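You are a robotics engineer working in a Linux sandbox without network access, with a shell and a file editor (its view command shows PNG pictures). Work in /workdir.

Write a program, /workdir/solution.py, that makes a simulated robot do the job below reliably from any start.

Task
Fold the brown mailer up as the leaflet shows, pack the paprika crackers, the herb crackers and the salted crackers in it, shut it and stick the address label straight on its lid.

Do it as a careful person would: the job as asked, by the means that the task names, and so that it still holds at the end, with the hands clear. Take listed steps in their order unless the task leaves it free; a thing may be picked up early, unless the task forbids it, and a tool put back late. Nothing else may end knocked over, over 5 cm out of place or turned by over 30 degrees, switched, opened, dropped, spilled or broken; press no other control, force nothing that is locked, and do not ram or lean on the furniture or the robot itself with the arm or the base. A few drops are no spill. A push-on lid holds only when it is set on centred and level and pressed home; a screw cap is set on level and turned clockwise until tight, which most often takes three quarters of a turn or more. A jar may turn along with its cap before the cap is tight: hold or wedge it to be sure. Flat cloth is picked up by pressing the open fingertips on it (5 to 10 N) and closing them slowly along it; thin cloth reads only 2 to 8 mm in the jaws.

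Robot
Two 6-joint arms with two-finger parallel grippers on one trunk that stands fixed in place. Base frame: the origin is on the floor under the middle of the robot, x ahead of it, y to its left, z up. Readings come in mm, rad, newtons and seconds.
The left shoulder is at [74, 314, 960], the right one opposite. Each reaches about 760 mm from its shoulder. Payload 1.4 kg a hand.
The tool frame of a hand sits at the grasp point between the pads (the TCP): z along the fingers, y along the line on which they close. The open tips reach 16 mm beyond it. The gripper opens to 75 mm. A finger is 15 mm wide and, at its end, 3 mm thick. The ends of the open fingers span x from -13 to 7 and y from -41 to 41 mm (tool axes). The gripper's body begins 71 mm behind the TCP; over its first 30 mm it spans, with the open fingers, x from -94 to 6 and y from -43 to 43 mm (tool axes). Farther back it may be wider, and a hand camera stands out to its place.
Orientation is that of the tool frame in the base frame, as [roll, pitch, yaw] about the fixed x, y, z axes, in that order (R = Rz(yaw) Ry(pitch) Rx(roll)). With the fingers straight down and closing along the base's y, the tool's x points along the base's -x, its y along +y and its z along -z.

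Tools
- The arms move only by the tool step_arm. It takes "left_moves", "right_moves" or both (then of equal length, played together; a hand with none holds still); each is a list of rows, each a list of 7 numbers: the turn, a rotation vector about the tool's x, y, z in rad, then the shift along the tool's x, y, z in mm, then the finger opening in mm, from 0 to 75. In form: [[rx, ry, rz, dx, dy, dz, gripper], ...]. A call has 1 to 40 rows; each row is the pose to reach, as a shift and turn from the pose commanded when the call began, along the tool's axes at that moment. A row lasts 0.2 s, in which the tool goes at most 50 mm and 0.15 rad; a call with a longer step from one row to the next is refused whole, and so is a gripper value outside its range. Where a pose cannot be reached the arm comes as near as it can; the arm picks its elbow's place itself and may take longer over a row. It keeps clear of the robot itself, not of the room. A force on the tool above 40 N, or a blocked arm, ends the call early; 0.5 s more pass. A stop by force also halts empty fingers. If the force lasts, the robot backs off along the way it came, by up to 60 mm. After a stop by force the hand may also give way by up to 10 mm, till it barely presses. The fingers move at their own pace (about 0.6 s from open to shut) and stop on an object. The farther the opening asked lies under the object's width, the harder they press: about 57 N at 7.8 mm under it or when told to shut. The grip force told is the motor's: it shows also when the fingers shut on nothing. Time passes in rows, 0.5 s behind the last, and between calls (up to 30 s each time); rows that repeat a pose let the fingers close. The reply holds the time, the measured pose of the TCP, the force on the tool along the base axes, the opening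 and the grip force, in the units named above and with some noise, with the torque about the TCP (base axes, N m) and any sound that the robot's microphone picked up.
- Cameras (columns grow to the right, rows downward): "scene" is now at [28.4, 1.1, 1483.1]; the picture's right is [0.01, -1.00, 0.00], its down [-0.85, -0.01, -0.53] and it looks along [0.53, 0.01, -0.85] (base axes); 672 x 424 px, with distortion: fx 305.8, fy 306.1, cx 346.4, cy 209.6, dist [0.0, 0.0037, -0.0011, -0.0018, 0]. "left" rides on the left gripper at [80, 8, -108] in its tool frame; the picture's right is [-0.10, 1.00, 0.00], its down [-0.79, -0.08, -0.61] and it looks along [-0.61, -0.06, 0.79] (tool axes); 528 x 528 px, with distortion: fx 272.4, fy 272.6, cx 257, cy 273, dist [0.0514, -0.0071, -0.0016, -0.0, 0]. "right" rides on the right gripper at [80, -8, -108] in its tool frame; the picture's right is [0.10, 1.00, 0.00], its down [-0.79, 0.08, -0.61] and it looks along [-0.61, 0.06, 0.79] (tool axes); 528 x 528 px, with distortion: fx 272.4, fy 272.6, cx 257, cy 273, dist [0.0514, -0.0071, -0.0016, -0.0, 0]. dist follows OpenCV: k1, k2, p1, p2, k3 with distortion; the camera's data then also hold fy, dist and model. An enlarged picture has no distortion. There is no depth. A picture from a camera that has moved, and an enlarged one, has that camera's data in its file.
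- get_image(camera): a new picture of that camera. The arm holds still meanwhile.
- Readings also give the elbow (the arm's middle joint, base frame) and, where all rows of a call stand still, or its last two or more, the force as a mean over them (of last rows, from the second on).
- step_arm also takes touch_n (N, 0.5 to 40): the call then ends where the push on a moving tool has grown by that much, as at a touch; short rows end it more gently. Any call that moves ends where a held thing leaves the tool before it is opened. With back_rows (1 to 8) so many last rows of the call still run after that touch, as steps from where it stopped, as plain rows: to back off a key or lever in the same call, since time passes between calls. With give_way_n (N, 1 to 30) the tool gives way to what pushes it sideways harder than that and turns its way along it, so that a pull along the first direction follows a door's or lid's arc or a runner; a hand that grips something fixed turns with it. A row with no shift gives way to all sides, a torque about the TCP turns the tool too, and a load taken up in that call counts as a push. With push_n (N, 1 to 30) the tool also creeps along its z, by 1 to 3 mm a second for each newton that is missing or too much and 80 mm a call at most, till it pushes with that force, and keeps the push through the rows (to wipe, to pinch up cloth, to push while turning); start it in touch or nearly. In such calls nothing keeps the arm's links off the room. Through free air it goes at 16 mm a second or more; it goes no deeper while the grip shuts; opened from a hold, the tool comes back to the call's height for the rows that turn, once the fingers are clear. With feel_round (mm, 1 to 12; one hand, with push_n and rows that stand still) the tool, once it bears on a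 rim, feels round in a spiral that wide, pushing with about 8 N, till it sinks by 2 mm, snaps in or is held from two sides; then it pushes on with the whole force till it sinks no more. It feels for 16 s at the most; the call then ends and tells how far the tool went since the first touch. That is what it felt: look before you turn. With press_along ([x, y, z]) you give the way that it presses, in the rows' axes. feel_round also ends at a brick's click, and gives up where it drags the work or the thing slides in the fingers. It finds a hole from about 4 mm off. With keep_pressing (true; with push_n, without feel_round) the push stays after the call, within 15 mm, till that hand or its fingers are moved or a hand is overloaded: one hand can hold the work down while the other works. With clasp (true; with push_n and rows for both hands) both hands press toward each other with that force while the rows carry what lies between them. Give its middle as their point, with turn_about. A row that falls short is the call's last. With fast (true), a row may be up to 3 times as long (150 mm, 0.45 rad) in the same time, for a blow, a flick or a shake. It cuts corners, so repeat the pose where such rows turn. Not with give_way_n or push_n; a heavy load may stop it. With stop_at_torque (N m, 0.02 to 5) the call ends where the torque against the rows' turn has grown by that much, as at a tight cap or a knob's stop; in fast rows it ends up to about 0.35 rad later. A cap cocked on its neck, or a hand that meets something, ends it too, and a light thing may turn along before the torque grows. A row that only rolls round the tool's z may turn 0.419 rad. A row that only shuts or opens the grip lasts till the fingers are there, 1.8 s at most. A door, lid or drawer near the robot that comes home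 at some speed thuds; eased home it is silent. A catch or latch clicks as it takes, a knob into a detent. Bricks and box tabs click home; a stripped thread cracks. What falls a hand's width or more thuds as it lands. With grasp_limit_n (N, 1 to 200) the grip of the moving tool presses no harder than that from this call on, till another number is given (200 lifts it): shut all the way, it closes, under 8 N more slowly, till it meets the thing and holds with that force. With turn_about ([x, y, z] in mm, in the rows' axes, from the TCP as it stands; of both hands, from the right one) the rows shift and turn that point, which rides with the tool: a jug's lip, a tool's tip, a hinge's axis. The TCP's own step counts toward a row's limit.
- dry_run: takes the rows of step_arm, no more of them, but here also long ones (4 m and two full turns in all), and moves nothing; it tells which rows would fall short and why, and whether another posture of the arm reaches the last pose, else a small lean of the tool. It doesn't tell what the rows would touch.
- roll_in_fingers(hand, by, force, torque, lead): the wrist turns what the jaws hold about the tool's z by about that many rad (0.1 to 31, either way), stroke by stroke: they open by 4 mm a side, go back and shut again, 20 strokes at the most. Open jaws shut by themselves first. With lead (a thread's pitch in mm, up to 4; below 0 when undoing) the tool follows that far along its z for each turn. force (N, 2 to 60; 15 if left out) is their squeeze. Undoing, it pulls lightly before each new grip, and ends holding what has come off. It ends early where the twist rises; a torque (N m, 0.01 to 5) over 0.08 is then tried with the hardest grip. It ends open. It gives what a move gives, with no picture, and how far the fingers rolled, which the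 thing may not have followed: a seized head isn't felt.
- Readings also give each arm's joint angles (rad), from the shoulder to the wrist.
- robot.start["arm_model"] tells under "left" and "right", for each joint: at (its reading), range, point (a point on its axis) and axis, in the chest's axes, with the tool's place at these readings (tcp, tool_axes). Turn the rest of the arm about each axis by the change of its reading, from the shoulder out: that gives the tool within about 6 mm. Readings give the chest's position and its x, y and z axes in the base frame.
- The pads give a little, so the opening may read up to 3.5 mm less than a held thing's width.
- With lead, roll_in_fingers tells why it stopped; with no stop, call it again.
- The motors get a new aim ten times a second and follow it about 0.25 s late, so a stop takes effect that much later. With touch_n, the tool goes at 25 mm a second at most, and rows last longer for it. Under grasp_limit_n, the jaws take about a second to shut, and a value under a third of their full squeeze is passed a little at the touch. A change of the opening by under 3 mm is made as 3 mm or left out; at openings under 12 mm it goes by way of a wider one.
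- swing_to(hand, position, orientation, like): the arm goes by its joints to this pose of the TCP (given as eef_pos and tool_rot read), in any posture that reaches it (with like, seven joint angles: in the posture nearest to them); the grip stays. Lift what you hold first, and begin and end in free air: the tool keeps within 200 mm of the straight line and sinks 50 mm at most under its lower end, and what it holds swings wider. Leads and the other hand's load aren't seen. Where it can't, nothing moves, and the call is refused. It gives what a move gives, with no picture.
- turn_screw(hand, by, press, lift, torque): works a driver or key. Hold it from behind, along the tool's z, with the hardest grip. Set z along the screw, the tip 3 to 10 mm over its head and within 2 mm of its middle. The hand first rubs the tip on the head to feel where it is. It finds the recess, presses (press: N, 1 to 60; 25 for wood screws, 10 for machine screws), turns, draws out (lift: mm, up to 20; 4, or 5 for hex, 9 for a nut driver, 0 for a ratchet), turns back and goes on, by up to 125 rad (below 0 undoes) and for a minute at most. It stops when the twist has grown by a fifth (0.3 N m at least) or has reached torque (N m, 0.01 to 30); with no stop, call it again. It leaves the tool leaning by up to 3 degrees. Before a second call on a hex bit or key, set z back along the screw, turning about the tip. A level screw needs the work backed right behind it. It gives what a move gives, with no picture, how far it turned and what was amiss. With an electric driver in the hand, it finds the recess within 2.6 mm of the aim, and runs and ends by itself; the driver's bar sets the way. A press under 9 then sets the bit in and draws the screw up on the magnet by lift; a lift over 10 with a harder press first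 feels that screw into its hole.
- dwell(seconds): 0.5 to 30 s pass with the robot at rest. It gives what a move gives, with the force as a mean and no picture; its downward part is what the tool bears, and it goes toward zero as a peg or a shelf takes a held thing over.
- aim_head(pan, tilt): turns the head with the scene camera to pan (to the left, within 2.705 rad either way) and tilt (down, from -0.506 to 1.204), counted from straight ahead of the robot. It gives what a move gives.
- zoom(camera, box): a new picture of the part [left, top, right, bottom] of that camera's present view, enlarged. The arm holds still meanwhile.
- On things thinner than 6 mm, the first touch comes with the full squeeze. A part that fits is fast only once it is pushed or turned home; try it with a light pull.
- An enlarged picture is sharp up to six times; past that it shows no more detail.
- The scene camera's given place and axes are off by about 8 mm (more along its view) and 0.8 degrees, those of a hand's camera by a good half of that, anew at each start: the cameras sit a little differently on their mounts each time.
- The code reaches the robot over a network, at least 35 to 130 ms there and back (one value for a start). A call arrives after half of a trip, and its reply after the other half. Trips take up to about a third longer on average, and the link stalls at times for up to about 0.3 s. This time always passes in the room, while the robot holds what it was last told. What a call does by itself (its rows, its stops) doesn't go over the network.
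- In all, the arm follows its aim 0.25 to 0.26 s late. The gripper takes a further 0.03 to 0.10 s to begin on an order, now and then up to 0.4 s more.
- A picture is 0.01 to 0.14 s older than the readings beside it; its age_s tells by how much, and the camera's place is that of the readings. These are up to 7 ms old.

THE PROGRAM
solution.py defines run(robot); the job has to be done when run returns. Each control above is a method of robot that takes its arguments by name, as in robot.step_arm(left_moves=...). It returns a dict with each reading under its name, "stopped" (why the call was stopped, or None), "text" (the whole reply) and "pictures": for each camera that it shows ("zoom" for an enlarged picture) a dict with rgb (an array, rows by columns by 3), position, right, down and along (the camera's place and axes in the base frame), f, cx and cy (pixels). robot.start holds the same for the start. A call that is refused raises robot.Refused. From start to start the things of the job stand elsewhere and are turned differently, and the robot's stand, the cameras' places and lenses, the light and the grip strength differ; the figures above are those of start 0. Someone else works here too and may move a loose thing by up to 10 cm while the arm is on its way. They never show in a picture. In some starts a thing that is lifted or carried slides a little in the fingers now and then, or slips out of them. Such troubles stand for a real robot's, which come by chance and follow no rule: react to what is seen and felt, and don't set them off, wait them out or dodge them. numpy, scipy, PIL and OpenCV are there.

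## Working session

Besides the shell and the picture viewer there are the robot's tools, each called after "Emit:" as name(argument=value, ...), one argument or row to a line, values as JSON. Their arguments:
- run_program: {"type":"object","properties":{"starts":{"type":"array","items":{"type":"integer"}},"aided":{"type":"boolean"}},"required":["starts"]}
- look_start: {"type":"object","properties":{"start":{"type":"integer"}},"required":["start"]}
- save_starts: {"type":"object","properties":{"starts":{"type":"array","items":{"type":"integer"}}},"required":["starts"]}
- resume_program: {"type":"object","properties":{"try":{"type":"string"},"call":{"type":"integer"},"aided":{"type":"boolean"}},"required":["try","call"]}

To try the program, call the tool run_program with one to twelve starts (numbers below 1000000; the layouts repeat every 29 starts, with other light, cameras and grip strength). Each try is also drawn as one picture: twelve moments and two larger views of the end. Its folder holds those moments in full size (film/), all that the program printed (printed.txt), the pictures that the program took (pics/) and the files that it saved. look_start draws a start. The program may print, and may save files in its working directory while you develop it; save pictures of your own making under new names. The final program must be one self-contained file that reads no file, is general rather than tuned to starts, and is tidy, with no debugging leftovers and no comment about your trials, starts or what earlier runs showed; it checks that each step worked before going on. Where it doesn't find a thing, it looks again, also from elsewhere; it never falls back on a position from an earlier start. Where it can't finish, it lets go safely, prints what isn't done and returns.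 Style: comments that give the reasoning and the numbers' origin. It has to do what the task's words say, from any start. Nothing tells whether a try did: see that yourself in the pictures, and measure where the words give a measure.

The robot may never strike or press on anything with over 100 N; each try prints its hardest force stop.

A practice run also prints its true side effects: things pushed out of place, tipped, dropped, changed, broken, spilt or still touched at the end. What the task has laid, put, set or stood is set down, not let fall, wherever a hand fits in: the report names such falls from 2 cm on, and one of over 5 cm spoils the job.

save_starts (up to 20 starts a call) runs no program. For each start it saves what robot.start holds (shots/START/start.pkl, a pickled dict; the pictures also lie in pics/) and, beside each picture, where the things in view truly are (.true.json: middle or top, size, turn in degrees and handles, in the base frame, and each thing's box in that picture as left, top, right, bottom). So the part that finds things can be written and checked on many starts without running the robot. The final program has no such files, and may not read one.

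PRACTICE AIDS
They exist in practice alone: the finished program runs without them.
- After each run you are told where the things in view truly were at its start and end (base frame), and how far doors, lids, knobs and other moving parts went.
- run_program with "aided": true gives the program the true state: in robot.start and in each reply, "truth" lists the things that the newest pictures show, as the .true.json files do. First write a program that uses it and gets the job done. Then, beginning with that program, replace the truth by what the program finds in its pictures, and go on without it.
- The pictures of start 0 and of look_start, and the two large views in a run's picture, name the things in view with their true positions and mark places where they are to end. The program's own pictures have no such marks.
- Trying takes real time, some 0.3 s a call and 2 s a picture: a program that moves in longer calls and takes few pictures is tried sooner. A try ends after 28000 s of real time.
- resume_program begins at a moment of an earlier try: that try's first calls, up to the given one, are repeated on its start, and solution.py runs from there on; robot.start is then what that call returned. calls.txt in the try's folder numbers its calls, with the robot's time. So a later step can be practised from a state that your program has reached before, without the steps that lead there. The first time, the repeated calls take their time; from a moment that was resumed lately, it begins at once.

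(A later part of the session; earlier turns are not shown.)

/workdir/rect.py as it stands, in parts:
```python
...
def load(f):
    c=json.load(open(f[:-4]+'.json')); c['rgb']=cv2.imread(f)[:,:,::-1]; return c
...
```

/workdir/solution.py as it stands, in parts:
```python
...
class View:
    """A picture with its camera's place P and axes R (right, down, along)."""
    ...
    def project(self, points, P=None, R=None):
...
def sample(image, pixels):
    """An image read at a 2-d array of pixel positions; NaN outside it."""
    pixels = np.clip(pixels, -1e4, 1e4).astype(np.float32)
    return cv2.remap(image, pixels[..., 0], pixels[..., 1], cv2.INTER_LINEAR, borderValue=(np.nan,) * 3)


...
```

Emit:
run_program(
  starts=[0,1,2,3,4,5,6,7,8,10,13,14],
  aided=true,
)

```text
start 0: the program ran to its end; ended at 73 s after 54 calls; force stops 0; side effects: none; picture: runs/079_start0/film.png
truly, at the start (base frame, mm): brown mailer middle [451.0, -2.0, 741.0], turned -77.0 degrees; paprika crackers middle [433.0, 319.0, 753.0], turned -85.0 degrees; brown mailer inside top [455.0, -1.0, 743.0], turned -77.0 degrees; herb crackers middle [508.0, 321.0, 753.0], turned -92.0 degrees; salted crackers middle [582.0, 324.0, 753.0], turned -86.0 degrees; address label middle [492.0, -350.0, 815.0], turned -90.0 degrees; brown mailer front wall middle [368.0, -22.0, 741.0], turned to 0.0 degrees (shut 90.0, open 0.0); brown mailer right front ear middle [397.0, -138.0, 741.0], turned to -0.0 degrees (shut 90.0, open 0.0); brown mailer left front ear middle [341.0, 95.0, 741.0], turned to -0.0 degrees (shut 90.0, open 0.0); brown mailer right outer wall middle [480.0, -126.0, 741.0], turned to -0.0 degrees (shut 90.0, open 0.0); brown mailer right wall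 top middle [488.0, -157.0, 741.0], turned to 0.0 degrees (shut 90.0, open 0.0); brown mailer right inner wall middle [495.0, -188.0, 741.0], turned to 0.0 degrees (shut 90.0, open 0.0); brown mailer left outer wall middle [421.0, 122.0, 741.0], turned to -0.0 degrees (shut 90.0, open 0.0); brown mailer left wall top middle [414.0, 154.0, 741.0], turned to 0.0 degrees (shut 90.0, open 0.0); order tray middle [508.0, 321.0, 746.0], turned -88.0 degrees; brown mailer back wall middle [534.0, 18.0, 741.0], turned to -0.0 degrees (shut 90.0, open 0.0)
truly, at the end (base frame, mm): brown mailer middle [451.0, -2.0, 741.0], turned -77.0 degrees; paprika crackers middle [433.0, 319.0, 753.0], turned -85.0 degrees; brown mailer inside top [455.0, -1.0, 743.0], turned -77.0 degrees; herb crackers middle [508.0, 321.0, 753.0], turned -92.0 degrees; salted crackers middle [582.0, 324.0, 753.0], turned -86.0 degrees; address label middle [492.0, -350.0, 815.0], turned -90.0 degrees; brown mailer left inner wall middle [406.0, 185.0, 741.0], turned to 0.0 degrees (shut 90.0, open 0.0); label feeder middle [535.0, -350.0, 777.0], turned -90.0 degrees; order tray middle [508.0, 321.0, 746.0], turned -88.0 degrees; brown mailer left wall top middle [414.0, 154.0, 741.0], turned to 0.0 degrees (shut 90.0, open 0.0); brown mailer right front ear middle [397.0, -138.0, 741.0], turned to -0.0 degrees (shut 90.0, open 0.0); brown mailer left front ear middle [341.0, 95.0, 741.0], turned to -0.0 degrees (shut 90.0, open 0.0); brown mailer left outer wall middle [421.0, 122.0, 741.0], turned to -0.0 degrees (shut 90.0, open 0.0); brown mailer right inner wall middle [495.0, -188.0, 741.0], turned to 0.0 degrees (shut 90.0, open 0.0); brown mailer right wall top middle [488.0, -157.0, 741.0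], turned to 0.0 degrees (shut 90.0, open 0.0); brown mailer right outer wall middle [480.0, -126.0, 741.0], turned to -0.0 degrees (shut 90.0, open 0.0)
truly, parts that move: brown mailer front wall turns from 90 (shut) to 0 (open) degrees: 0 at the start, 0 to 0 on the way, 0 at the end; brown mailer right front ear turns from 90 (shut) to 0 (open) degrees: -0 at the start, -0 to -0 on the way, -0 at the end; brown mailer left front ear turns from 90 (shut) to 0 (open) degrees: -0 at the start, -0 to -0 on the way, -0 at the end; brown mailer right outer wall turns from 90 (shut) to 0 (open) degrees: -0 at the start, -0 to -0 on the way, -0 at the end; brown mailer right wall top turns from 90 (shut) to 0 (open) degrees: 0 at the start, 0 to 0 on the way, 0 at the end; brown mailer right inner wall turns from 90 (shut) to 0 (open) degrees: 0 at the start, 0 to 0 on the way, 0 at the end; brown mailer left outer wall turns from 90 (shut) to 0 (open) degrees: -0 at the start, -0 to -0 on the way, -0 at the end; brown mailer left wall top turns from 90 (shut) to 0 (open) degrees: 0 at the start, 0 to 0 on the way, 0 at the end
72.7

start 1: the program ran to its end; ended at 75 s after 54 calls; force stops 0; side effects: none; picture: runs/079_start1/film.png
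truly, at the start (base frame, mm): brown mailer middle [408.0, -48.0, 741.0], turned -93.0 degrees; paprika crackers middle [403.0, 325.0, 753.0], turned -85.0 degrees; brown mailer inside top [412.0, -48.0, 743.0], turned -93.0 degrees; herb crackers middle [478.0, 328.0, 753.0], turned -92.0 degrees; salted crackers middle [553.0, 331.0, 753.0], turned -86.0 degrees; address label middle [424.0, -404.0, 815.0], turned -94.0 degrees; brown mailer front wall middle [323.0, -44.0, 741.0], turned to 0.0 degrees (shut 90.0, open 0.0); brown mailer right front ear middle [319.0, -164.0, 741.0], turned to -0.0 degrees (shut 90.0, open 0.0); brown mailer right outer wall middle [402.0, -175.0, 741.0], turned to -0.0 degrees (shut 90.0, open 0.0); brown mailer right wall top middle [401.0, -208.0, 741.0], turned to 0.0 degrees (shut 90.0, open 0.0); brown mailer left inner wall middle [417.0, 144.0, 741.0], turned to 0.0 degrees (shut 90.0, open 0.0); brown mailer right inner wall middle [400.0, -239.0, 741.0], turned to 0.0 degrees (shut 90.0, open 0.0); brown mailer left wall top middle [415.0, 112.0, 741.0], turned to 0.0 degrees (shut 90.0, open 0.0); brown mailer left front ear middle [329.0, 76.0, 741.0], turned to -0.0 degrees (shut 90.0, open 0.0); brown mailer back wall middle [494.0, -52.0, 741.0], turned to -0.0 degrees (shut 90.0, open 0.0); brown mailer right back ear middle [487.0, -171.0, 741.0], turned to 0.0 degrees (shut 90.0, open 0.0)
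truly, at the end (base frame, mm): brown mailer middle [408.0, -48.0, 741.0], turned -93.0 degrees; paprika crackers middle [403.0, 325.0, 753.0], turned -85.0 degrees; brown mailer inside top [412.0, -48.0, 743.0], turned -93.0 degrees; herb crackers middle [478.0, 328.0, 753.0], turned -92.0 degrees; salted crackers middle [553.0, 331.0, 753.0], turned -86.0 degrees; address label middle [424.0, -404.0, 815.0], turned -94.0 degrees; label feeder middle [467.0, -407.0, 777.0], turned -94.0 degrees; brown mailer right inner wall middle [400.0, -239.0, 741.0], turned to 0.0 degrees (shut 90.0, open 0.0); order tray middle [478.0, 328.0, 746.0], turned -88.0 degrees; brown mailer right front ear middle [319.0, -164.0, 741.0], turned to -0.0 degrees (shut 90.0, open 0.0); brown mailer right wall top middle [401.0, -208.0, 741.0], turned to 0.0 degrees (shut 90.0, open 0.0); brown mailer right outer wall middle [402.0, -175.0, 741.0], turned to -0.0 degrees (shut 90.0, open 0.0); brown mailer left inner wall middle [417.0, 144.0, 741.0], turned to 0.0 degrees (shut 90.0, open 0.0); brown mailer left front ear middle [329.0, 76.0, 741.0], turned to -0.0 degrees (shut 90.0, open 0.0); brown mailer left wall top middle [415.0, 112.0, 741.0], turned to 0.0 degrees (shut 90.0, open 0.0); brown mailer right back ear middle [487.0, -171.0, 741.0], turned to 0.0 degrees (shut 90.0, open 0.0)
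truly, parts that move: brown mailer front wall turns from 90 (shut) to 0 (open) degrees: 0 at the start, 0 to 0 on the way, 0 at the end; brown mailer right front ear turns from 90 (shut) to 0 (open) degrees: -0 at the start, -0 to -0 on the way, -0 at the end; brown mailer right outer wall turns from 90 (shut) to 0 (open) degrees: -0 at the start, -0 to -0 on the way, -0 at the end; brown mailer right wall top turns from 90 (shut) to 0 (open) degrees: 0 at the start, 0 to 0 on the way, 0 at the end; brown mailer left inner wall turns from 90 (shut) to 0 (open) degrees: 0 at the start, 0 to 0 on the way, 0 at the end; brown mailer right inner wall turns from 90 (shut) to 0 (open) degrees: 0 at the start, 0 to 0 on the way, 0 at the end; brown mailer left wall top turns from 90 (shut) to 0 (open) degrees: 0 at the start, 0 to 0 on the way, 0 at the end; brown mailer left front ear turns from 90 (shut) to 0 (open) degrees: -0 at the start, -0 to -0 on the way, -0 at the end
74.7

start 2: the program ran to its end; ended at 64 s after 54 calls; force stops 0; side effects: none; picture: runs/079_start2/film.png
truly, at the start (base frame, mm): brown mailer middle [477.0, 116.0, 741.0], turned -82.0 degrees; paprika crackers middle [440.0, 447.0, 753.0], turned -80.0 degrees; brown mailer inside top [481.0, 117.0, 743.0], turned -82.0 degrees; herb crackers middle [515.0, 456.0, 753.0], turned -87.0 degrees; salted crackers middle [589.0, 466.0, 753.0], turned -81.0 degrees; address label middle [420.0, -218.0, 815.0], turned -96.0 degrees; brown mailer right front ear middle [411.0, -15.0, 741.0], turned to -0.0 degrees (shut 90.0, open 0.0); brown mailer front wall middle [393.0, 103.0, 741.0], turned to 0.0 degrees (shut 90.0, open 0.0); brown mailer right outer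 wall middle [496.0, -10.0, 741.0], turned to -0.0 degrees (shut 90.0, open 0.0); brown mailer right wall top middle [500.0, -42.0, 741.0], turned to 0.0 degrees (shut 90.0, open 0.0); brown mailer right inner wall middle [505.0, -74.0, 741.0], turned to 0.0 degrees (shut 90.0, open 0.0); brown mailer left front ear middle [376.0, 222.0, 741.0], turned to -0.0 degrees (shut 90.0, open 0.0); label feeder middle [462.0, -223.0, 777.0], turned -96.0 degrees; brown mailer right back ear middle [578.0, 10.0, 741.0], turned to 0.0 degrees (shut 90.0, open 0.0); brown mailer left outer wall middle [458.0, 242.0, 741.0], turned to -0.0 degrees (shut 90.0, open 0.0); brown mailer back wall middle [562.0, 128.0, 741.0], turned to -0.0 degrees (shut 90.0, open 0.0)
truly, at the end (base frame, mm): brown mailer middle [477.0, 116.0, 741.0], turned -82.0 degrees; paprika crackers middle [440.0, 447.0, 753.0], turned -80.0 degrees; brown mailer inside top [481.0, 117.0, 743.0], turned -82.0 degrees; herb crackers middle [515.0, 456.0, 753.0], turned -87.0 degrees; salted crackers middle [589.0, 466.0, 753.0], turned -81.0 degrees; address label middle [420.0, -218.0, 815.0], turned -96.0 degrees; brown mailer left front ear middle [376.0, 222.0, 741.0], turned to -0.0 degrees (shut 90.0, open 0.0); spice jar middle [326.0, -469.0, 1340.0], turned -167.0 degrees; brown mailer left inner wall middle [449.0, 306.0, 741.0], turned to 0.0 degrees (shut 90.0, open 0.0); brown mailer left wall top middle [454.0, 274.0, 741.0], turned to 0.0 degrees (shut 90.0, open 0.0); label feeder middle [462.0, -223.0, 777.0], turned -96.0 degrees; brown mailer left outer wall middle [458.0, 242.0, 741.0], turned to -0.0 degrees (shut 90.0, open 0.0); spice jar middle [420.0, -473.0, 1340.0], turned 168.0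 degrees; order tray middle [515.0, 456.0, 746.0], turned -83.0 degrees; lid middle [326.0, -469.0, 1384.0], turned -167.0 degrees; brown mailer front wall middle [393.0, 103.0, 741.0], turned to 0.0 degrees (shut 90.0, open 0.0)
truly, parts that move: brown mailer right front ear turns from 90 (shut) to 0 (open) degrees: -0 at the start, -0 to -0 on the way, -0 at the end; brown mailer front wall turns from 90 (shut) to 0 (open) degrees: 0 at the start, 0 to 0 on the way, 0 at the end; brown mailer right outer wall turns from 90 (shut) to 0 (open) degrees: -0 at the start, -0 to -0 on the way, -0 at the end; brown mailer right wall top turns from 90 (shut) to 0 (open) degrees: 0 at the start, 0 to 0 on the way, 0 at the end; brown mailer right inner wall turns from 90 (shut) to 0 (open) degrees: 0 at the start, 0 to 0 on the way, 0 at the end; brown mailer left front ear turns from 90 (shut) to 0 (open) degrees: -0 at the start, -0 to -0 on the way, -0 at the end; brown mailer right back ear turns from 90 (shut) to 0 (open) degrees: 0 at the start, 0 to 0 on the way, 0 at the end; brown mailer left outer wall turns from 90 (shut) to 0 (open) degrees: -0 at the start, -0 to -0 on the way, -0 at the end
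63.5

start 3: the program ran to its end; ended at 76 s after 54 calls; force stops 0; side effects: none; picture: runs/079_start3/film.png
truly, at the start (base frame, mm): brown mailer middle [434.0, -57.0, 741.0], turned -86.0 degrees; paprika crackers middle [390.0, 270.0, 753.0], turned -87.0 degrees; brown mailer inside top [438.0, -57.0, 743.0], turned -86.0 degrees; herb crackers middle [465.0, 270.0, 753.0], turned -94.0 degrees; salted crackers middle [540.0, 270.0, 753.0], turned -88.0 degrees; address label middle [426.0, -414.0, 815.0], turned -91.0 degrees; brown mailer left inner wall middle [421.0, 134.0, 741.0], turned to 0.0 degrees (shut 90.0, open 0.0); brown mailer left wall top middle [423.0, 102.0, 741.0], turned to 0.0 degrees (shut 90.0, open 0.0); brown mailer left front ear middle [342.0, 57.0, 741.0], turned to -0.0 degrees (shut 90.0, open 0.0); order tray middle [465.0, 270.0, 746.0], turned -90.0 degrees; brown mailer left outer wall middle [425.0, 70.0, 741.0], turned to -0.0 degrees (shut 90.0, open 0.0); brown mailer front wall middle [349.0, -63.0, 741.0], turned to 0.0 degrees (shut 90.0, open 0.0); brown mailer left back ear middle [510.0, 68.0, 741.0], turned to 0.0 degrees (shut 90.0, open 0.0); brown mailer right front ear middle [358.0, -183.0, 741.0], turned to -0.0 degrees (shut 90.0, open 0.0); brown mailer right outer wall middle [442.0, -185.0, 741.0], turned to -0.0 degrees (shut 90.0, open 0.0); brown mailer right wall top middle [444.0, -217.0, 741.0], turned to 0.0 degrees (shut 90.0, open 0.0)
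truly, at the end (base frame, mm): brown mailer middle [434.0, -57.0, 741.0], turned -86.0 degrees; paprika crackers middle [390.0, 270.0, 753.0], turned -87.0 degrees; brown mailer inside top [438.0, -57.0, 743.0], turned -86.0 degrees; herb crackers middle [465.0, 270.0, 753.0], turned -94.0 degrees; salted crackers middle [540.0, 270.0, 753.0], turned -88.0 degrees; address label middle [426.0, -414.0, 815.0], turned -91.0 degrees; label feeder middle [469.0, -414.0, 777.0], turned -91.0 degrees; brown mailer right front ear middle [358.0, -183.0, 741.0], turned to -0.0 degrees (shut 90.0, open 0.0); brown mailer right inner wall middle [446.0, -249.0, 741.0], turned to 0.0 degrees (shut 90.0, open 0.0); order tray middle [465.0, 270.0, 746.0], turned -90.0 degrees; brown mailer right wall top middle [444.0, -217.0, 741.0], turned to 0.0 degrees (shut 90.0, open 0.0); brown mailer right outer wall middle [442.0, -185.0, 741.0], turned to -0.0 degrees (shut 90.0, open 0.0); brown mailer left inner wall middle [421.0, 134.0, 741.0], turned to 0.0 degrees (shut 90.0, open 0.0); brown mailer left wall top middle [423.0, 102.0, 741.0], turned to 0.0 degrees (shut 90.0, open 0.0); brown mailer front wall middle [349.0, -63.0, 741.0], turned to 0.0 degrees (shut 90.0, open 0.0); brown mailer left front ear middle [342.0, 57.0, 741.0], turned to -0.0 degrees (shut 90.0, open 0.0)
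truly, parts that move: brown mailer left inner wall turns from 90 (shut) to 0 (open) degrees: 0 at the start, 0 to 0 on the way, 0 at the end; brown mailer left wall top turns from 90 (shut) to 0 (open) degrees: 0 at the start, 0 to 0 on the way, 0 at the end; brown mailer left front ear turns from 90 (shut) to 0 (open) degrees: -0 at the start, -0 to -0 on the way, -0 at the end; brown mailer left outer wall turns from 90 (shut) to 0 (open) degrees: -0 at the start, -0 to -0 on the way, -0 at the end; brown mailer front wall turns from 90 (shut) to 0 (open) degrees: 0 at the start, 0 to 0 on the way, 0 at the end; brown mailer left back ear turns from 90 (shut) to 0 (open) degrees: 0 at the start, 0 to 0 on the way, 0 at the end; brown mailer right front ear turns from 90 (shut) to 0 (open) degrees: -0 at the start, -0 to -0 on the way, -0 at the end; brown mailer right outer wall turns from 90 (shut) to 0 (open) degrees: -0 at the start, -0 to -0 on the way, -0 at the end
75.7

start 4: the program ran to its end; ended at 68 s after 54 calls; force stops 0; side effects: none; picture: runs/079_start4/film.png
truly, at the start (base frame, mm): brown mailer middle [426.0, 41.0, 741.0], turned -101.0 degrees; paprika crackers middle [432.0, 415.0, 753.0], turned -94.0 degrees; brown mailer inside top [430.0, 40.0, 743.0], turned -101.0 degrees; herb crackers middle [506.0, 406.0, 753.0], turned -101.0 degrees; salted crackers middle [581.0, 396.0, 753.0], turned -95.0 degrees; address label middle [426.0, -313.0, 815.0], turned -87.0 degrees; label feeder middle [469.0, -310.0, 777.0], turned -87.0 degrees; order tray middle [506.0, 406.0, 746.0], turned -97.0 degrees; brown mailer left inner wall middle [463.0, 229.0, 741.0], turned to 0.0 degrees (shut 90.0, open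 0.0); brown mailer left front ear middle [367.0, 175.0, 741.0], turned to -0.0 degrees (shut 90.0, open 0.0); brown mailer left wall top middle [457.0, 198.0, 741.0], turned to 0.0 degrees (shut 90.0, open 0.0); brown mailer left outer wall middle [451.0, 166.0, 741.0], turned to -0.0 degrees (shut 90.0, open 0.0); brown mailer right inner wall middle [390.0, -147.0, 741.0], turned to 0.0 degrees (shut 90.0, open 0.0); brown mailer left back ear middle [532.0, 142.0, 741.0], turned to 0.0 degrees (shut 90.0, open 0.0); brown mailer front wall middle [343.0, 57.0, 741.0], turned to 0.0 degrees (shut 90.0, open 0.0); brown mailer right wall top middle [396.0, -116.0, 741.0], turned to 0.0 degrees (shut 90.0, open 0.0)
truly, at the end (base frame, mm): brown mailer middle [426.0, 41.0, 741.0], turned -101.0 degrees; paprika crackers middle [432.0, 415.0, 753.0], turned -94.0 degrees; brown mailer inside top [430.0, 40.0, 743.0], turned -101.0 degrees; herb crackers middle [506.0, 406.0, 753.0], turned -101.0 degrees; salted crackers middle [581.0, 396.0, 753.0], turned -95.0 degrees; address label middle [426.0, -313.0, 815.0], turned -87.0 degrees; label feeder middle [469.0, -310.0, 777.0], turned -87.0 degrees; brown mailer left front ear middle [367.0, 175.0, 741.0], turned to -0.0 degrees (shut 90.0, open 0.0); order tray middle [506.0, 406.0, 746.0], turned -97.0 degrees; brown mailer left inner wall middle [463.0, 229.0, 741.0], turned to 0.0 degrees (shut 90.0, open 0.0); brown mailer right inner wall middle [390.0, -147.0, 741.0], turned to 0.0 degrees (shut 90.0, open 0.0); brown mailer left wall top middle [457.0, 198.0, 741.0], turned to 0.0 degrees (shut 90.0, open 0.0); brown mailer left outer wall middle [451.0, 166.0, 741.0], turned to -0.0 degrees (shut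 90.0, open 0.0); brown mailer right wall top middle [396.0, -116.0, 741.0], turned to 0.0 degrees (shut 90.0, open 0.0); brown mailer right front ear middle [321.0, -61.0, 741.0], turned to -0.0 degrees (shut 90.0, open 0.0); brown mailer right outer wall middle [402.0, -84.0, 741.0], turned to -0.0 degrees (shut 90.0, open 0.0)
truly, parts that move: brown mailer left inner wall turns from 90 (shut) to 0 (open) degrees: 0 at the start, 0 to 0 on the way, 0 at the end; brown mailer left front ear turns from 90 (shut) to 0 (open) degrees: -0 at the start, -0 to -0 on the way, -0 at the end; brown mailer left wall top turns from 90 (shut) to 0 (open) degrees: 0 at the start, 0 to 0 on the way, 0 at the end; brown mailer left outer wall turns from 90 (shut) to 0 (open) degrees: -0 at the start, -0 to -0 on the way, -0 at the end; brown mailer right inner wall turns from 90 (shut) to 0 (open) degrees: 0 at the start, 0 to 0 on the way, 0 at the end; brown mailer left back ear turns from 90 (shut) to 0 (open) degrees: 0 at the start, 0 to 0 on the way, 0 at the end; brown mailer front wall turns from 90 (shut) to 0 (open) degrees: 0 at the start, 0 to 0 on the way, 0 at the end; brown mailer right wall top turns from 90 (shut) to 0 (open) degrees: 0 at the start, 0 to 0 on the way, 0 at the end
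68.2

start 5: the program ran to its end; ended at 73 s after 54 calls; force stops 0; side effects: none; picture: runs/079_start5/film.png
truly, at the start (base frame, mm): brown mailer middle [450.0, -120.0, 741.0], turned -90.0 degrees; paprika crackers middle [415.0, 313.0, 753.0], turned -174.0 degrees; brown mailer inside top [454.0, -120.0, 743.0], turned -90.0 degrees; herb crackers middle [419.0, 238.0, 753.0], turned 179.0 degrees; salted crackers middle [422.0, 163.0, 753.0], turned -175.0 degrees; address label middle [442.0, -450.0, 815.0], turned -90.0 degrees; brown mailer right front ear middle [366.0, -240.0, 741.0], turned to -0.0 degrees (shut 90.0, open 0.0); brown mailer front wall middle [365.0, -120.0, 741.0], turned to 0.0 degrees (shut 90.0, open 0.0); brown mailer right outer wall middle [450.0, -248.0, 741.0], turned to -0.0 degrees (shut 90.0, open 0.0); brown mailer right wall top middle [450.0, -280.0, 741.0], turned to 0.0 degrees (shut 90.0, open 0.0); brown mailer right inner wall middle [450.0, -312.0, 741.0], turned to 0.0 degrees (shut 90.0, open 0.0); brown mailer left front ear middle [366.0, 0.0, 741.0], turned to -0.0 degrees (shut 90.0, open 0.0); brown mailer right back ear middle [534.0, -240.0, 741.0], turned to 0.0 degrees (shut 90.0, open 0.0); brown mailer back wall middle [536.0, -120.0, 741.0], turned to -0.0 degrees (shut 90.0, open 0.0); brown mailer left outer wall middle [450.0, 8.0, 741.0], turned to -0.0 degrees (shut 90.0, open 0.0); brown mailer left wall top middle [450.0, 40.0, 741.0], turned to 0.0 degrees (shut 90.0, open 0.0)
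truly, at the end (base frame, mm): brown mailer middle [450.0, -120.0, 741.0], turned -90.0 degrees; paprika crackers middle [415.0, 313.0, 753.0], turned -174.0 degrees; brown mailer inside top [454.0, -120.0, 743.0], turned -90.0 degrees; herb crackers middle [419.0, 238.0, 753.0], turned 179.0 degrees; salted crackers middle [422.0, 163.0, 753.0], turned -175.0 degrees; address label middle [442.0, -450.0, 815.0], turned -90.0 degrees; brown mailer right front ear middle [366.0, -240.0, 741.0], turned to -0.0 degrees (shut 90.0, open 0.0); label feeder middle [485.0, -450.0, 777.0], turned -90.0 degrees; brown mailer right inner wall middle [450.0, -312.0, 741.0], turned to 0.0 degrees (shut 90.0, open 0.0); order tray middle [419.0, 238.0, 746.0], turned -177.0 degrees; brown mailer right wall top middle [450.0, -280.0, 741.0], turned to 0.0 degrees (shut 90.0, open 0.0); brown mailer right outer wall middle [450.0, -248.0, 741.0], turned to -0.0 degrees (shut 90.0, open 0.0); brown mailer front wall middle [365.0, -120.0, 741.0], turned to 0.0 degrees (shut 90.0, open 0.0); brown mailer right back ear middle [534.0, -240.0, 741.0], turned to 0.0 degrees (shut 90.0, open 0.0)
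truly, parts that move: brown mailer right front ear turns from 90 (shut) to 0 (open) degrees: -0 at the start, -0 to -0 on the way, -0 at the end; brown mailer front wall turns from 90 (shut) to 0 (open) degrees: 0 at the start, 0 to 0 on the way, 0 at the end; brown mailer right outer wall turns from 90 (shut) to 0 (open) degrees: -0 at the start, -0 to -0 on the way, -0 at the end; brown mailer right wall top turns from 90 (shut) to 0 (open) degrees: 0 at the start, 0 to 0 on the way, 0 at the end; brown mailer right inner wall turns from 90 (shut) to 0 (open) degrees: 0 at the start, 0 to 0 on the way, 0 at the end; brown mailer left front ear turns from 90 (shut) to 0 (open) degrees: -0 at the start, -0 to -0 on the way, -0 at the end; brown mailer right back ear turns from 90 (shut) to 0 (open) degrees: 0 at the start, 0 to 0 on the way, 0 at the end; brown mailer back wall turns from 90 (shut) to 0 (open) degrees: -0 at the start, -0 to -0 on the way, -0 at the end
72.6

start 6: the program ran to its end; ended at 71 s after 54 calls; force stops 0; side effects: none; picture: runs/079_start6/film.png
truly, at the start (base frame, mm): brown mailer middle [477.0, 101.0, 741.0], turned -75.0 degrees; paprika crackers middle [440.0, 420.0, 753.0], turned -87.0 degrees; brown mailer inside top [480.0, 102.0, 743.0], turned -75.0 degrees; herb crackers middle [515.0, 420.0, 753.0], turned -94.0 degrees; salted crackers middle [590.0, 420.0, 753.0], turned -88.0 degrees; address label middle [455.0, -264.0, 815.0], turned -96.0 degrees; brown mailer right front ear middle [427.0, -37.0, 741.0], turned to -0.0 degrees (shut 90.0, open 0.0); brown mailer front wall middle [394.0, 78.0, 741.0], turned to 0.0 degrees (shut 90.0, open 0.0); brown mailer left front ear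 middle [364.0, 194.0, 741.0], turned to -0.0 degrees (shut 90.0, open 0.0); brown mailer right outer wall middle [510.0, -22.0, 741.0], turned to -0.0 degrees (shut 90.0, open 0.0); brown mailer right wall top middle [519.0, -54.0, 741.0], turned to 0.0 degrees (shut 90.0, open 0.0); brown mailer right inner wall middle [527.0, -84.0, 741.0], turned to 0.0 degrees (shut 90.0, open 0.0); brown mailer left outer wall middle [443.0, 224.0, 741.0], turned to -0.0 degrees (shut 90.0, open 0.0); label feeder middle [497.0, -269.0, 777.0], turned -96.0 degrees; brown mailer right back ear middle [589.0, 7.0, 741.0], turned to 0.0 degrees (shut 90.0, open 0.0); brown mailer left wall top middle [434.0, 255.0, 741.0], turned to 0.0 degrees (shut 90.0, open 0.0)
truly, at the end (base frame, mm): brown mailer middle [477.0, 101.0, 741.0], turned -75.0 degrees; paprika crackers middle [440.0, 420.0, 753.0], turned -87.0 degrees; brown mailer inside top [480.0, 102.0, 743.0], turned -75.0 degrees; herb crackers middle [515.0, 420.0, 753.0], turned -94.0 degrees; salted crackers middle [590.0, 420.0, 753.0], turned -88.0 degrees; address label middle [455.0, -264.0, 815.0], turned -96.0 degrees; brown mailer left inner wall middle [426.0, 286.0, 741.0], turned to 0.0 degrees (shut 90.0, open 0.0); brown mailer left front ear middle [364.0, 194.0, 741.0], turned to -0.0 degrees (shut 90.0, open 0.0); brown mailer left wall top middle [434.0, 255.0, 741.0], turned to 0.0 degrees (shut 90.0, open 0.0); label feeder middle [497.0, -269.0, 777.0], turned -96.0 degrees; brown mailer left outer wall middle [443.0, 224.0, 741.0], turned to -0.0 degrees (shut 90.0, open 0.0); order tray middle [515.0, 420.0, 746.0], turned -90.0 degrees; brown mailer left back ear middle [526.0, 238.0, 741.0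], turned to 0.0 degrees (shut 90.0, open 0.0); brown mailer front wall middle [394.0, 78.0, 741.0], turned to 0.0 degrees (shut 90.0, open 0.0)
truly, parts that move: brown mailer right front ear turns from 90 (shut) to 0 (open) degrees: -0 at the start, -0 to -0 on the way, -0 at the end; brown mailer front wall turns from 90 (shut) to 0 (open) degrees: 0 at the start, 0 to 0 on the way, 0 at the end; brown mailer left front ear turns from 90 (shut) to 0 (open) degrees: -0 at the start, -0 to -0 on the way, -0 at the end; brown mailer right outer wall turns from 90 (shut) to 0 (open) degrees: -0 at the start, -0 to -0 on the way, -0 at the end; brown mailer right wall top turns from 90 (shut) to 0 (open) degrees: 0 at the start, 0 to 0 on the way, 0 at the end; brown mailer right inner wall turns from 90 (shut) to 0 (open) degrees: 0 at the start, 0 to 0 on the way, 0 at the end; brown mailer left outer wall turns from 90 (shut) to 0 (open) degrees: -0 at the start, -0 to -0 on the way, -0 at the end; brown mailer right back ear turns from 90 (shut) to 0 (open) degrees: 0 at the start, 0 to 0 on the way, 0 at the end
70.7

start 7: the program ran to its end; ended at 77 s after 54 calls; force stops 0; side effects: none; picture: runs/079_start7/film.png
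truly, at the start (base frame, mm): brown mailer middle [409.0, -101.0, 741.0], turned -68.0 degrees; paprika crackers middle [516.0, 245.0, 753.0], turned -95.0 degrees; brown mailer inside top [413.0, -100.0, 743.0], turned -68.0 degrees; herb crackers middle [590.0, 234.0, 753.0], turned -102.0 degrees; salted crackers middle [665.0, 224.0, 753.0], turned -96.0 degrees; address label middle [401.0, -464.0, 815.0], turned -95.0 degrees; brown mailer right front ear middle [375.0, -244.0, 741.0], turned to -0.0 degrees (shut 90.0, open 0.0); brown mailer front wall middle [330.0, -133.0, 741.0], turned to 0.0 degrees (shut 90.0, open 0.0); brown mailer right outer wall middle [456.0, -220.0, 741.0], turned to -0.0 degrees (shut 90.0, open 0.0); brown mailer right wall top middle [468.0, -250.0, 741.0], turned to 0.0 degrees (shut 90.0, open 0.0); brown mailer right inner wall middle [480.0, -279.0, 741.0], turned to 0.0 degrees (shut 90.0, open 0.0); brown mailer left front ear middle [286.0, -21.0, 741.0], turned to -0.0 degrees (shut 90.0, open 0.0); brown mailer right back ear middle [532.0, -181.0, 741.0], turned to 0.0 degrees (shut 90.0, open 0.0); brown mailer back wall middle [488.0, -69.0, 741.0], turned to -0.0 degrees (shut 90.0, open 0.0); brown mailer left outer wall middle [361.0, 17.0, 741.0], turned to -0.0 degrees (shut 90.0, open 0.0); brown mailer left wall top middle [349.0, 47.0, 741.0], turned to 0.0 degrees (shut 90.0, open 0.0)
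truly, at the end (base frame, mm): brown mailer middle [409.0, -101.0, 741.0], turned -68.0 degrees; paprika crackers middle [516.0, 245.0, 753.0], turned -95.0 degrees; brown mailer inside top [413.0, -100.0, 743.0], turned -68.0 degrees; herb crackers middle [590.0, 234.0, 753.0], turned -102.0 degrees; salted crackers middle [665.0, 224.0, 753.0], turned -96.0 degrees; address label middle [401.0, -464.0, 815.0], turned -95.0 degrees; label feeder middle [443.0, -468.0, 777.0], turned -95.0 degrees; brown mailer right front ear middle [375.0, -244.0, 741.0], turned to -0.0 degrees (shut 90.0, open 0.0); brown mailer right inner wall middle [480.0, -279.0, 741.0], turned to 0.0 degrees (shut 90.0, open 0.0); brown mailer right wall top middle [468.0, -250.0, 741.0], turned to 0.0 degrees (shut 90.0, open 0.0); brown mailer front wall middle [330.0, -133.0, 741.0], turned to 0.0 degrees (shut 90.0, open 0.0); brown mailer right outer wall middle [456.0, -220.0, 741.0], turned to -0.0 degrees (shut 90.0, open 0.0); brown mailer left inner wall middle [338.0, 77.0, 741.0], turned to 0.0 degrees (shut 90.0, open 0.0); brown mailer left wall top middle [349.0, 47.0, 741.0], turned to 0.0 degrees (shut 90.0, open 0.0)
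truly, parts that move: brown mailer right front ear turns from 90 (shut) to 0 (open) degrees: -0 at the start, -0 to -0 on the way, -0 at the end; brown mailer front wall turns from 90 (shut) to 0 (open) degrees: 0 at the start, 0 to 0 on the way, 0 at the end; brown mailer right outer wall turns from 90 (shut) to 0 (open) degrees: -0 at the start, -0 to -0 on the way, -0 at the end; brown mailer right wall top turns from 90 (shut) to 0 (open) degrees: 0 at the start, 0 to 0 on the way, 0 at the end; brown mailer right inner wall turns from 90 (shut) to 0 (open) degrees: 0 at the start, 0 to 0 on the way, 0 at the end; brown mailer left front ear turns from 90 (shut) to 0 (open) degrees: -0 at the start, -0 to -0 on the way, -0 at the end; brown mailer right back ear turns from 90 (shut) to 0 (open) degrees: 0 at the start, 0 to 0 on the way, 0 at the end; brown mailer back wall turns from 90 (shut) to 0 (open) degrees: -0 at the start, -0 to -0 on the way, -0 at the end
76.6

start 8: the program ran to its end; ended at 73 s after 54 calls; force stops 0; side effects: none; picture: runs/079_start8/film.png
truly, at the start (base frame, mm): brown mailer middle [393.0, -52.0, 741.0], turned -86.0 degrees; paprika crackers middle [393.0, 271.0, 753.0], turned -102.0 degrees; brown mailer inside top [397.0, -52.0, 743.0], turned -86.0 degrees; herb crackers middle [465.0, 251.0, 753.0], turned -109.0 degrees; salted crackers middle [538.0, 231.0, 753.0], turned -103.0 degrees; address label middle [392.0, -450.0, 815.0], turned -90.0 degrees; brown mailer front wall middle [308.0, -58.0, 741.0], turned to 0.0 degrees (shut 90.0, open 0.0); brown mailer right front ear middle [316.0, -177.0, 741.0], turned to -0.0 degrees (shut 90.0, open 0.0); brown mailer right outer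 wall middle [401.0, -180.0, 741.0], turned to -0.0 degrees (shut 90.0, open 0.0); brown mailer right wall top middle [403.0, -212.0, 741.0], turned to 0.0 degrees (shut 90.0, open 0.0); brown mailer left front ear middle [301.0, 62.0, 741.0], turned to -0.0 degrees (shut 90.0, open 0.0); brown mailer back wall middle [478.0, -47.0, 741.0], turned to -0.0 degrees (shut 90.0, open 0.0); brown mailer right inner wall middle [404.0, -244.0, 741.0], turned to 0.0 degrees (shut 90.0, open 0.0); brown mailer right back ear middle [484.0, -167.0, 741.0], turned to 0.0 degrees (shut 90.0, open 0.0); brown mailer left outer wall middle [385.0, 75.0, 741.0], turned to -0.0 degrees (shut 90.0, open 0.0); brown mailer left wall top middle [383.0, 107.0, 741.0], turned to 0.0 degrees (shut 90.0, open 0.0)
truly, at the end (base frame, mm): brown mailer middle [393.0, -52.0, 741.0], turned -86.0 degrees; paprika crackers middle [393.0, 271.0, 753.0], turned -102.0 degrees; brown mailer inside top [397.0, -52.0, 743.0], turned -86.0 degrees; herb crackers middle [465.0, 251.0, 753.0], turned -109.0 degrees; salted crackers middle [538.0, 231.0, 753.0], turned -103.0 degrees; address label middle [392.0, -450.0, 815.0], turned -90.0 degrees; label feeder middle [435.0, -450.0, 777.0], turned -90.0 degrees; brown mailer right inner wall middle [404.0, -244.0, 741.0], turned to 0.0 degrees (shut 90.0, open 0.0); brown mailer right front ear middle [316.0, -177.0, 741.0], turned to -0.0 degrees (shut 90.0, open 0.0); brown mailer right wall top middle [403.0, -212.0, 741.0], turned to 0.0 degrees (shut 90.0, open 0.0); order tray middle [465.0, 251.0, 746.0], turned -105.0 degrees; brown mailer right outer wall middle [401.0, -180.0, 741.0], turned to -0.0 degrees (shut 90.0, open 0.0); brown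 mailer left inner wall middle [381.0, 139.0, 741.0], turned to 0.0 degrees (shut 90.0, open 0.0); brown mailer left wall top middle [383.0, 107.0, 741.0], turned to 0.0 degrees (shut 90.0, open 0.0); brown mailer right back ear middle [484.0, -167.0, 741.0], turned to 0.0 degrees (shut 90.0, open 0.0); brown mailer left front ear middle [301.0, 62.0, 741.0], turned to -0.0 degrees (shut 90.0, open 0.0)
truly, parts that move: brown mailer front wall turns from 90 (shut) to 0 (open) degrees: 0 at the start, 0 to 0 on the way, 0 at the end; brown mailer right front ear turns from 90 (shut) to 0 (open) degrees: -0 at the start, -0 to -0 on the way, -0 at the end; brown mailer right outer wall turns from 90 (shut) to 0 (open) degrees: -0 at the start, -0 to -0 on the way, -0 at the end; brown mailer right wall top turns from 90 (shut) to 0 (open) degrees: 0 at the start, 0 to 0 on the way, 0 at the end; brown mailer left front ear turns from 90 (shut) to 0 (open) degrees: -0 at the start, -0 to -0 on the way, -0 at the end; brown mailer back wall turns from 90 (shut) to 0 (open) degrees: -0 at the start, -0 to -0 on the way, -0 at the end; brown mailer right inner wall turns from 90 (shut) to 0 (open) degrees: 0 at the start, 0 to 0 on the way, 0 at the end; brown mailer right back ear turns from 90 (shut) to 0 (open) degrees: 0 at the start, 0 to 0 on the way, 0 at the end
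73.3

start 10: the program ran to its end; ended at 77 s after 54 calls; force stops 0; side effects: none; picture: runs/079_start10/film.png
truly, at the start (base frame, mm): brown mailer middle [350.0, -6.0, 741.0], turned -86.0 degrees; paprika crackers middle [340.0, 320.0, 753.0], turned -87.0 degrees; brown mailer inside top [354.0, -6.0, 743.0], turned -86.0 degrees; herb crackers middle [415.0, 320.0, 753.0], turned -94.0 degrees; salted crackers middle [490.0, 320.0, 753.0], turned -88.0 degrees; address label middle [378.0, -371.0, 815.0], turned -82.0 degrees; brown mailer front wall middle [265.0, -13.0, 741.0], turned to 0.0 degrees (shut 90.0, open 0.0); brown mailer right front ear middle [275.0, -132.0, 741.0], turned to -0.0 degrees (shut 90.0, open 0.0); brown mailer right outer wall middle [360.0, -133.0, 741.0], turned to -0.0 degrees (shut 90.0, open 0.0); brown mailer left front ear middle [257.0, 107.0, 741.0], turned to -0.0 degrees (shut 90.0, open 0.0); brown mailer left outer wall middle [340.0, 121.0, 741.0], turned to -0.0 degrees (shut 90.0, open 0.0); brown mailer right wall top middle [363.0, -166.0, 741.0], turned to 0.0 degrees (shut 90.0, open 0.0); brown mailer back wall middle [436.0, 0.0, 741.0], turned to -0.0 degrees (shut 90.0, open 0.0); brown mailer left inner wall middle [335.0, 185.0, 741.0], turned to 0.0 degrees (shut 90.0, open 0.0); brown mailer right inner wall middle [365.0, -197.0, 741.0], turned to 0.0 degrees (shut 90.0, open 0.0); brown mailer right back ear middle [443.0, -119.0, 741.0], turned to 0.0 degrees (shut 90.0, open 0.0)
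truly, at the end (base frame, mm): brown mailer middle [350.0, -6.0, 741.0], turned -86.0 degrees; paprika crackers middle [340.0, 320.0, 753.0], turned -87.0 degrees; brown mailer inside top [354.0, -6.0, 743.0], turned -86.0 degrees; herb crackers middle [415.0, 320.0, 753.0], turned -94.0 degrees; salted crackers middle [490.0, 320.0, 753.0], turned -88.0 degrees; address label middle [378.0, -371.0, 815.0], turned -82.0 degrees; label feeder middle [421.0, -365.0, 777.0], turned -82.0 degrees; order tray middle [415.0, 320.0, 746.0], turned -90.0 degrees; brown mailer left inner wall middle [335.0, 185.0, 741.0], turned to 0.0 degrees (shut 90.0, open 0.0); brown mailer right inner wall middle [365.0, -197.0, 741.0], turned to 0.0 degrees (shut 90.0, open 0.0); brown mailer left wall top middle [338.0, 153.0, 741.0], turned to 0.0 degrees (shut 90.0, open 0.0); brown mailer right wall top middle [363.0, -166.0, 741.0], turned to 0.0 degrees (shut 90.0, open 0.0); brown mailer right front ear middle [275.0, -132.0, 741.0], turned to -0.0 degrees (shut 90.0, open 0.0); brown mailer right outer wall middle [360.0, -133.0, 741.0], turned to -0.0 degrees (shut 90.0, open 0.0); brown mailer left front ear middle [257.0, 107.0, 741.0], turned to -0.0 degrees (shut 90.0, open 0.0); brown mailer left outer wall middle [340.0, 121.0, 741.0], turned to -0.0 degrees (shut 90.0, open 0.0)
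truly, parts that move: brown mailer front wall turns from 90 (shut) to 0 (open) degrees: 0 at the start, 0 to 0 on the way, 0 at the end; brown mailer right front ear turns from 90 (shut) to 0 (open) degrees: -0 at the start, -0 to -0 on the way, -0 at the end; brown mailer right outer wall turns from 90 (shut) to 0 (open) degrees: -0 at the start, -0 to -0 on the way, -0 at the end; brown mailer left front ear turns from 90 (shut) to 0 (open) degrees: -0 at the start, -0 to -0 on the way, -0 at the end; brown mailer left outer wall turns from 90 (shut) to 0 (open) degrees: -0 at the start, -0 to -0 on the way, -0 at the end; brown mailer right wall top turns from 90 (shut) to 0 (open) degrees: 0 at the start, 0 to 0 on the way, 0 at the end; brown mailer back wall turns from 90 (shut) to 0 (open) degrees: -0 at the start, -0 to -0 on the way, -0 at the end; brown mailer left inner wall turns from 90 (shut) to 0 (open) degrees: 0 at the start, 0 to 0 on the way, 0 at the end
77.3

start 13: the program ran to its end; ended at 73 s after 54 calls; force stops 0; side effects: none; picture: runs/079_start13/film.png
truly, at the start (base frame, mm): brown mailer middle [455.0, -81.0, 741.0], turned -96.0 degrees; paprika crackers middle [448.0, 245.0, 753.0], turned -90.0 degrees; brown mailer inside top [459.0, -82.0, 743.0], turned -96.0 degrees; herb crackers middle [523.0, 241.0, 753.0], turned -97.0 degrees; salted crackers middle [598.0, 237.0, 753.0], turned -91.0 degrees; address label middle [481.0, -458.0, 815.0], turned -88.0 degrees; brown mailer right front ear middle [360.0, -192.0, 741.0], turned to -0.0 degrees (shut 90.0, open 0.0); brown mailer right outer wall middle [443.0, -208.0, 741.0], turned to -0.0 degrees (shut 90.0, open 0.0); brown mailer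 right wall top middle [440.0, -240.0, 741.0], turned to 0.0 degrees (shut 90.0, open 0.0); brown mailer front wall middle [370.0, -73.0, 741.0], turned to 0.0 degrees (shut 90.0, open 0.0); brown mailer right inner wall middle [437.0, -272.0, 741.0], turned to 0.0 degrees (shut 90.0, open 0.0); brown mailer right back ear middle [527.0, -209.0, 741.0], turned to 0.0 degrees (shut 90.0, open 0.0); brown mailer back wall middle [541.0, -89.0, 741.0], turned to -0.0 degrees (shut 90.0, open 0.0); brown mailer left front ear middle [383.0, 46.0, 741.0], turned to -0.0 degrees (shut 90.0, open 0.0); brown mailer left outer wall middle [468.0, 46.0, 741.0], turned to -0.0 degrees (shut 90.0, open 0.0); brown mailer right lid wing middle [614.0, -205.0, 741.0], turned to 0.0 degrees (shut 90.0, open 0.0)
truly, at the end (base frame, mm): brown mailer middle [455.0, -81.0, 741.0], turned -96.0 degrees; paprika crackers middle [448.0, 245.0, 753.0], turned -90.0 degrees; brown mailer inside top [459.0, -82.0, 743.0], turned -96.0 degrees; herb crackers middle [523.0, 241.0, 753.0], turned -97.0 degrees; salted crackers middle [598.0, 237.0, 753.0], turned -91.0 degrees; address label middle [481.0, -458.0, 815.0], turned -88.0 degrees; brown mailer right inner wall middle [437.0, -272.0, 741.0], turned to 0.0 degrees (shut 90.0, open 0.0); brown mailer right front ear middle [360.0, -192.0, 741.0], turned to -0.0 degrees (shut 90.0, open 0.0); brown mailer right wall top middle [440.0, -240.0, 741.0], turned to 0.0 degrees (shut 90.0, open 0.0); label feeder middle [524.0, -457.0, 777.0], turned -88.0 degrees; brown mailer right outer wall middle [443.0, -208.0, 741.0], turned to -0.0 degrees (shut 90.0, open 0.0); order tray middle [523.0, 241.0, 746.0], turned -93.0 degrees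; brown mailer right back ear middle [527.0, -209.0, 741.0], turned to 0.0 degrees (shut 90.0, open 0.0); brown mailer front wall middle [370.0, -73.0, 741.0], turned to 0.0 degrees (shut 90.0, open 0.0)
truly, parts that move: brown mailer right front ear turns from 90 (shut) to 0 (open) degrees: -0 at the start, -0 to -0 on the way, -0 at the end; brown mailer right outer wall turns from 90 (shut) to 0 (open) degrees: -0 at the start, -0 to -0 on the way, -0 at the end; brown mailer right wall top turns from 90 (shut) to 0 (open) degrees: 0 at the start, 0 to 0 on the way, 0 at the end; brown mailer front wall turns from 90 (shut) to 0 (open) degrees: 0 at the start, 0 to 0 on the way, 0 at the end; brown mailer right inner wall turns from 90 (shut) to 0 (open) degrees: 0 at the start, 0 to 0 on the way, 0 at the end; brown mailer right back ear turns from 90 (shut) to 0 (open) degrees: 0 at the start, 0 to 0 on the way, 0 at the end; brown mailer back wall turns from 90 (shut) to 0 (open) degrees: -0 at the start, -0 to -0 on the way, -0 at the end; brown mailer left front ear turns from 90 (shut) to 0 (open) degrees: -0 at the start, -0 to -0 on the way, -0 at the end
72.8

start 14: the program ran to its end; ended at 72 s after 54 calls; force stops 0; side effects: none; picture: runs/079_start14/film.png
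truly, at the start (base frame, mm): brown mailer middle [468.0, 118.0, 741.0], turned -85.0 degrees; paprika crackers middle [636.0, 407.0, 753.0], turned 75.0 degrees; brown mailer inside top [472.0, 118.0, 743.0], turned -85.0 degrees; herb crackers middle [565.0, 431.0, 753.0], turned 68.0 degrees; salted crackers middle [494.0, 455.0, 753.0], turned 74.0 degrees; address label middle [422.0, -237.0, 815.0], turned -91.0 degrees; brown mailer right front ear middle [395.0, -9.0, 741.0], turned to -0.0 degrees (shut 90.0, open 0.0); brown mailer front wall middle [383.0, 110.0, 741.0], turned to 0.0 degrees (shut 90.0, open 0.0); brown mailer right outer wall middle [479.0, -9.0, 741.0], turned to -0.0 degrees (shut 90.0, open 0.0); brown mailer right wall top middle [482.0, -41.0, 741.0], turned to 0.0 degrees (shut 90.0, open 0.0); brown mailer right inner wall middle [485.0, -73.0, 741.0], turned to 0.0 degrees (shut 90.0, open 0.0); label feeder middle [465.0, -237.0, 777.0], turned -91.0 degrees; brown mailer left front ear middle [373.0, 229.0, 741.0], turned to -0.0 degrees (shut 90.0, open 0.0); brown mailer right back ear middle [562.0, 6.0, 741.0], turned to 0.0 degrees (shut 90.0, open 0.0); brown mailer back wall middle [553.0, 126.0, 741.0], turned to -0.0 degrees (shut 90.0, open 0.0); brown mailer left outer wall middle [456.0, 245.0, 741.0], turned to -0.0 degrees (shut 90.0, open 0.0)
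truly, at the end (base frame, mm): brown mailer middle [468.0, 118.0, 741.0], turned -85.0 degrees; paprika crackers middle [636.0, 407.0, 753.0], turned 75.0 degrees; brown mailer inside top [472.0, 118.0, 743.0], turned -85.0 degrees; herb crackers middle [565.0, 431.0, 753.0], turned 68.0 degrees; salted crackers middle [494.0, 455.0, 753.0], turned 74.0 degrees; address label middle [422.0, -237.0, 815.0], turned -91.0 degrees; brown mailer left front ear middle [373.0, 229.0, 741.0], turned to -0.0 degrees (shut 90.0, open 0.0); brown mailer left inner wall middle [450.0, 309.0, 741.0], turned to 0.0 degrees (shut 90.0, open 0.0); label feeder middle [465.0, -237.0, 777.0], turned -91.0 degrees; brown mailer left wall top middle [453.0, 277.0, 741.0], turned to 0.0 degrees (shut 90.0, open 0.0); spice jar middle [420.0, -473.0, 1340.0], turned 168.0 degrees; brown mailer left outer wall middle [456.0, 245.0, 741.0], turned to -0.0 degrees (shut 90.0, open 0.0); brown mailer front wall middle [383.0, 110.0, 741.0], turned to 0.0 degrees (shut 90.0, open 0.0); order tray middle [565.0, 431.0, 746.0], turned 72.0 degrees; brown mailer left back ear middle [540.0, 245.0, 741.0], turned to 0.0 degrees (shut 90.0, open 0.0)
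truly, parts that move: brown mailer right front ear turns from 90 (shut) to 0 (open) degrees: -0 at the start, -0 to -0 on the way, -0 at the end; brown mailer front wall turns from 90 (shut) to 0 (open) degrees: 0 at the start, 0 to 0 on the way, 0 at the end; brown mailer right outer wall turns from 90 (shut) to 0 (open) degrees: -0 at the start, -0 to -0 on the way, -0 at the end; brown mailer right wall top turns from 90 (shut) to 0 (open) degrees: 0 at the start, 0 to 0 on the way, 0 at the end; brown mailer right inner wall turns from 90 (shut) to 0 (open) degrees: 0 at the start, 0 to 0 on the way, 0 at the end; brown mailer left front ear turns from 90 (shut) to 0 (open) degrees: -0 at the start, -0 to -0 on the way, -0 at the end; brown mailer right back ear turns from 90 (shut) to 0 (open) degrees: 0 at the start, 0 to 0 on the way, 0 at the end; brown mailer back wall turns from 90 (shut) to 0 (open) degrees: -0 at the start, -0 to -0 on the way, -0 at the end
72.0
```

```bash
cd /workdir; ls -dt runs/* | head -13; du -sh runs
```

```text
runs/079_start7
runs/079_start1
runs/079_start14
runs/079_start2
runs/079_start3
runs/079_start6
runs/079_start0
runs/079_start13
runs/079_start10
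runs/079_start8
runs/079_start5
runs/079_start4
runs/078_start5
1.3G	runs
```

```bash
cd /workdir; cat > ld.py <<'E'
import pickle,glob,time,sys,os
for f in sorted(glob.glob('/workdir/m/[a-g]_*.py')): exec(compile(open(f).read(),f,'exec'))
np.set_printoptions(precision=1,suppress=True,linewidth=190)
STARTS=[0,1,2,3,4,5,6,7,8,10,13,14]
def cal(s): return pickle.load(open(f'/workdir/runs/079_start{s}/cal.pkl','rb'))
def pic(o): return list(o['reply']['pictures'].values())[0]
def mont(ims,cols,name='a'):
    h=max(i.shape[0] for i in ims); w=max(i.shape[1] for i in ims); ims=[np.pad(i if i.ndim==3 else np.dstack([i]*3),((0,h-i.shape[0]),(0,w-i.shape[1]),(0,0))) for i in ims]
    ims+=[0*ims[0]]*(-len(ims)%cols); cv2.imwrite(f'/workdir/pics/{name}.png',np.vstack([np.hstack(ims[i:i+cols]) for i in range(0,len(ims),cols)])[...,::-1].astype(np.uint8))
E
python3 - <<'E'
exec(open('ld.py').read())
ims=[]
for s in STARTS:
    d=cal(s); v=View(pic(d['out'][1])); x,y=np.meshgrid(np.arange(950,150,-3.),np.arange(700,-800,-3.),indexing='ij')
    ims.append(np.nan_to_num(sample(v.rgb.astype(np.float32),v.project(np.dstack([x,y,0*x+740])))))
    print(s,[(k,t['centre']) for k,t in d['truth'].items() if not any(w in k for w in ('mailer','crackers','label','tray'))], d['out'][1]['last']['time'])
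mont(ims,4)
E
stat -c '%y' runs/079_start0/solution.py solution.py runs/079_start*/film.png | cut -c12-19 | tr '\n' ' '
```

```text
0 [] 3.9
1 [] 3.9
2 [('spice jar', [420.0, -473.0, 1340.0]), ('lid', [326.0, -469.0, 1384.0])] 4.0
3 [] 4.0
4 [] 3.4
5 [] 3.6
6 [] 4.1
7 [] 3.7
8 [] 3.7
10 [] 4.0
13 [] 3.6
14 [('spice jar', [420.0, -473.0, 1340.0])] 4.0
18:00:26 17:57:07 00:00:00 00:00:00 00:00:00 00:00:00 00:00:00 00:00:00 00:00:00 00:00:00 00:00:00 00:00:00 00:00:00 00:00:00 
```

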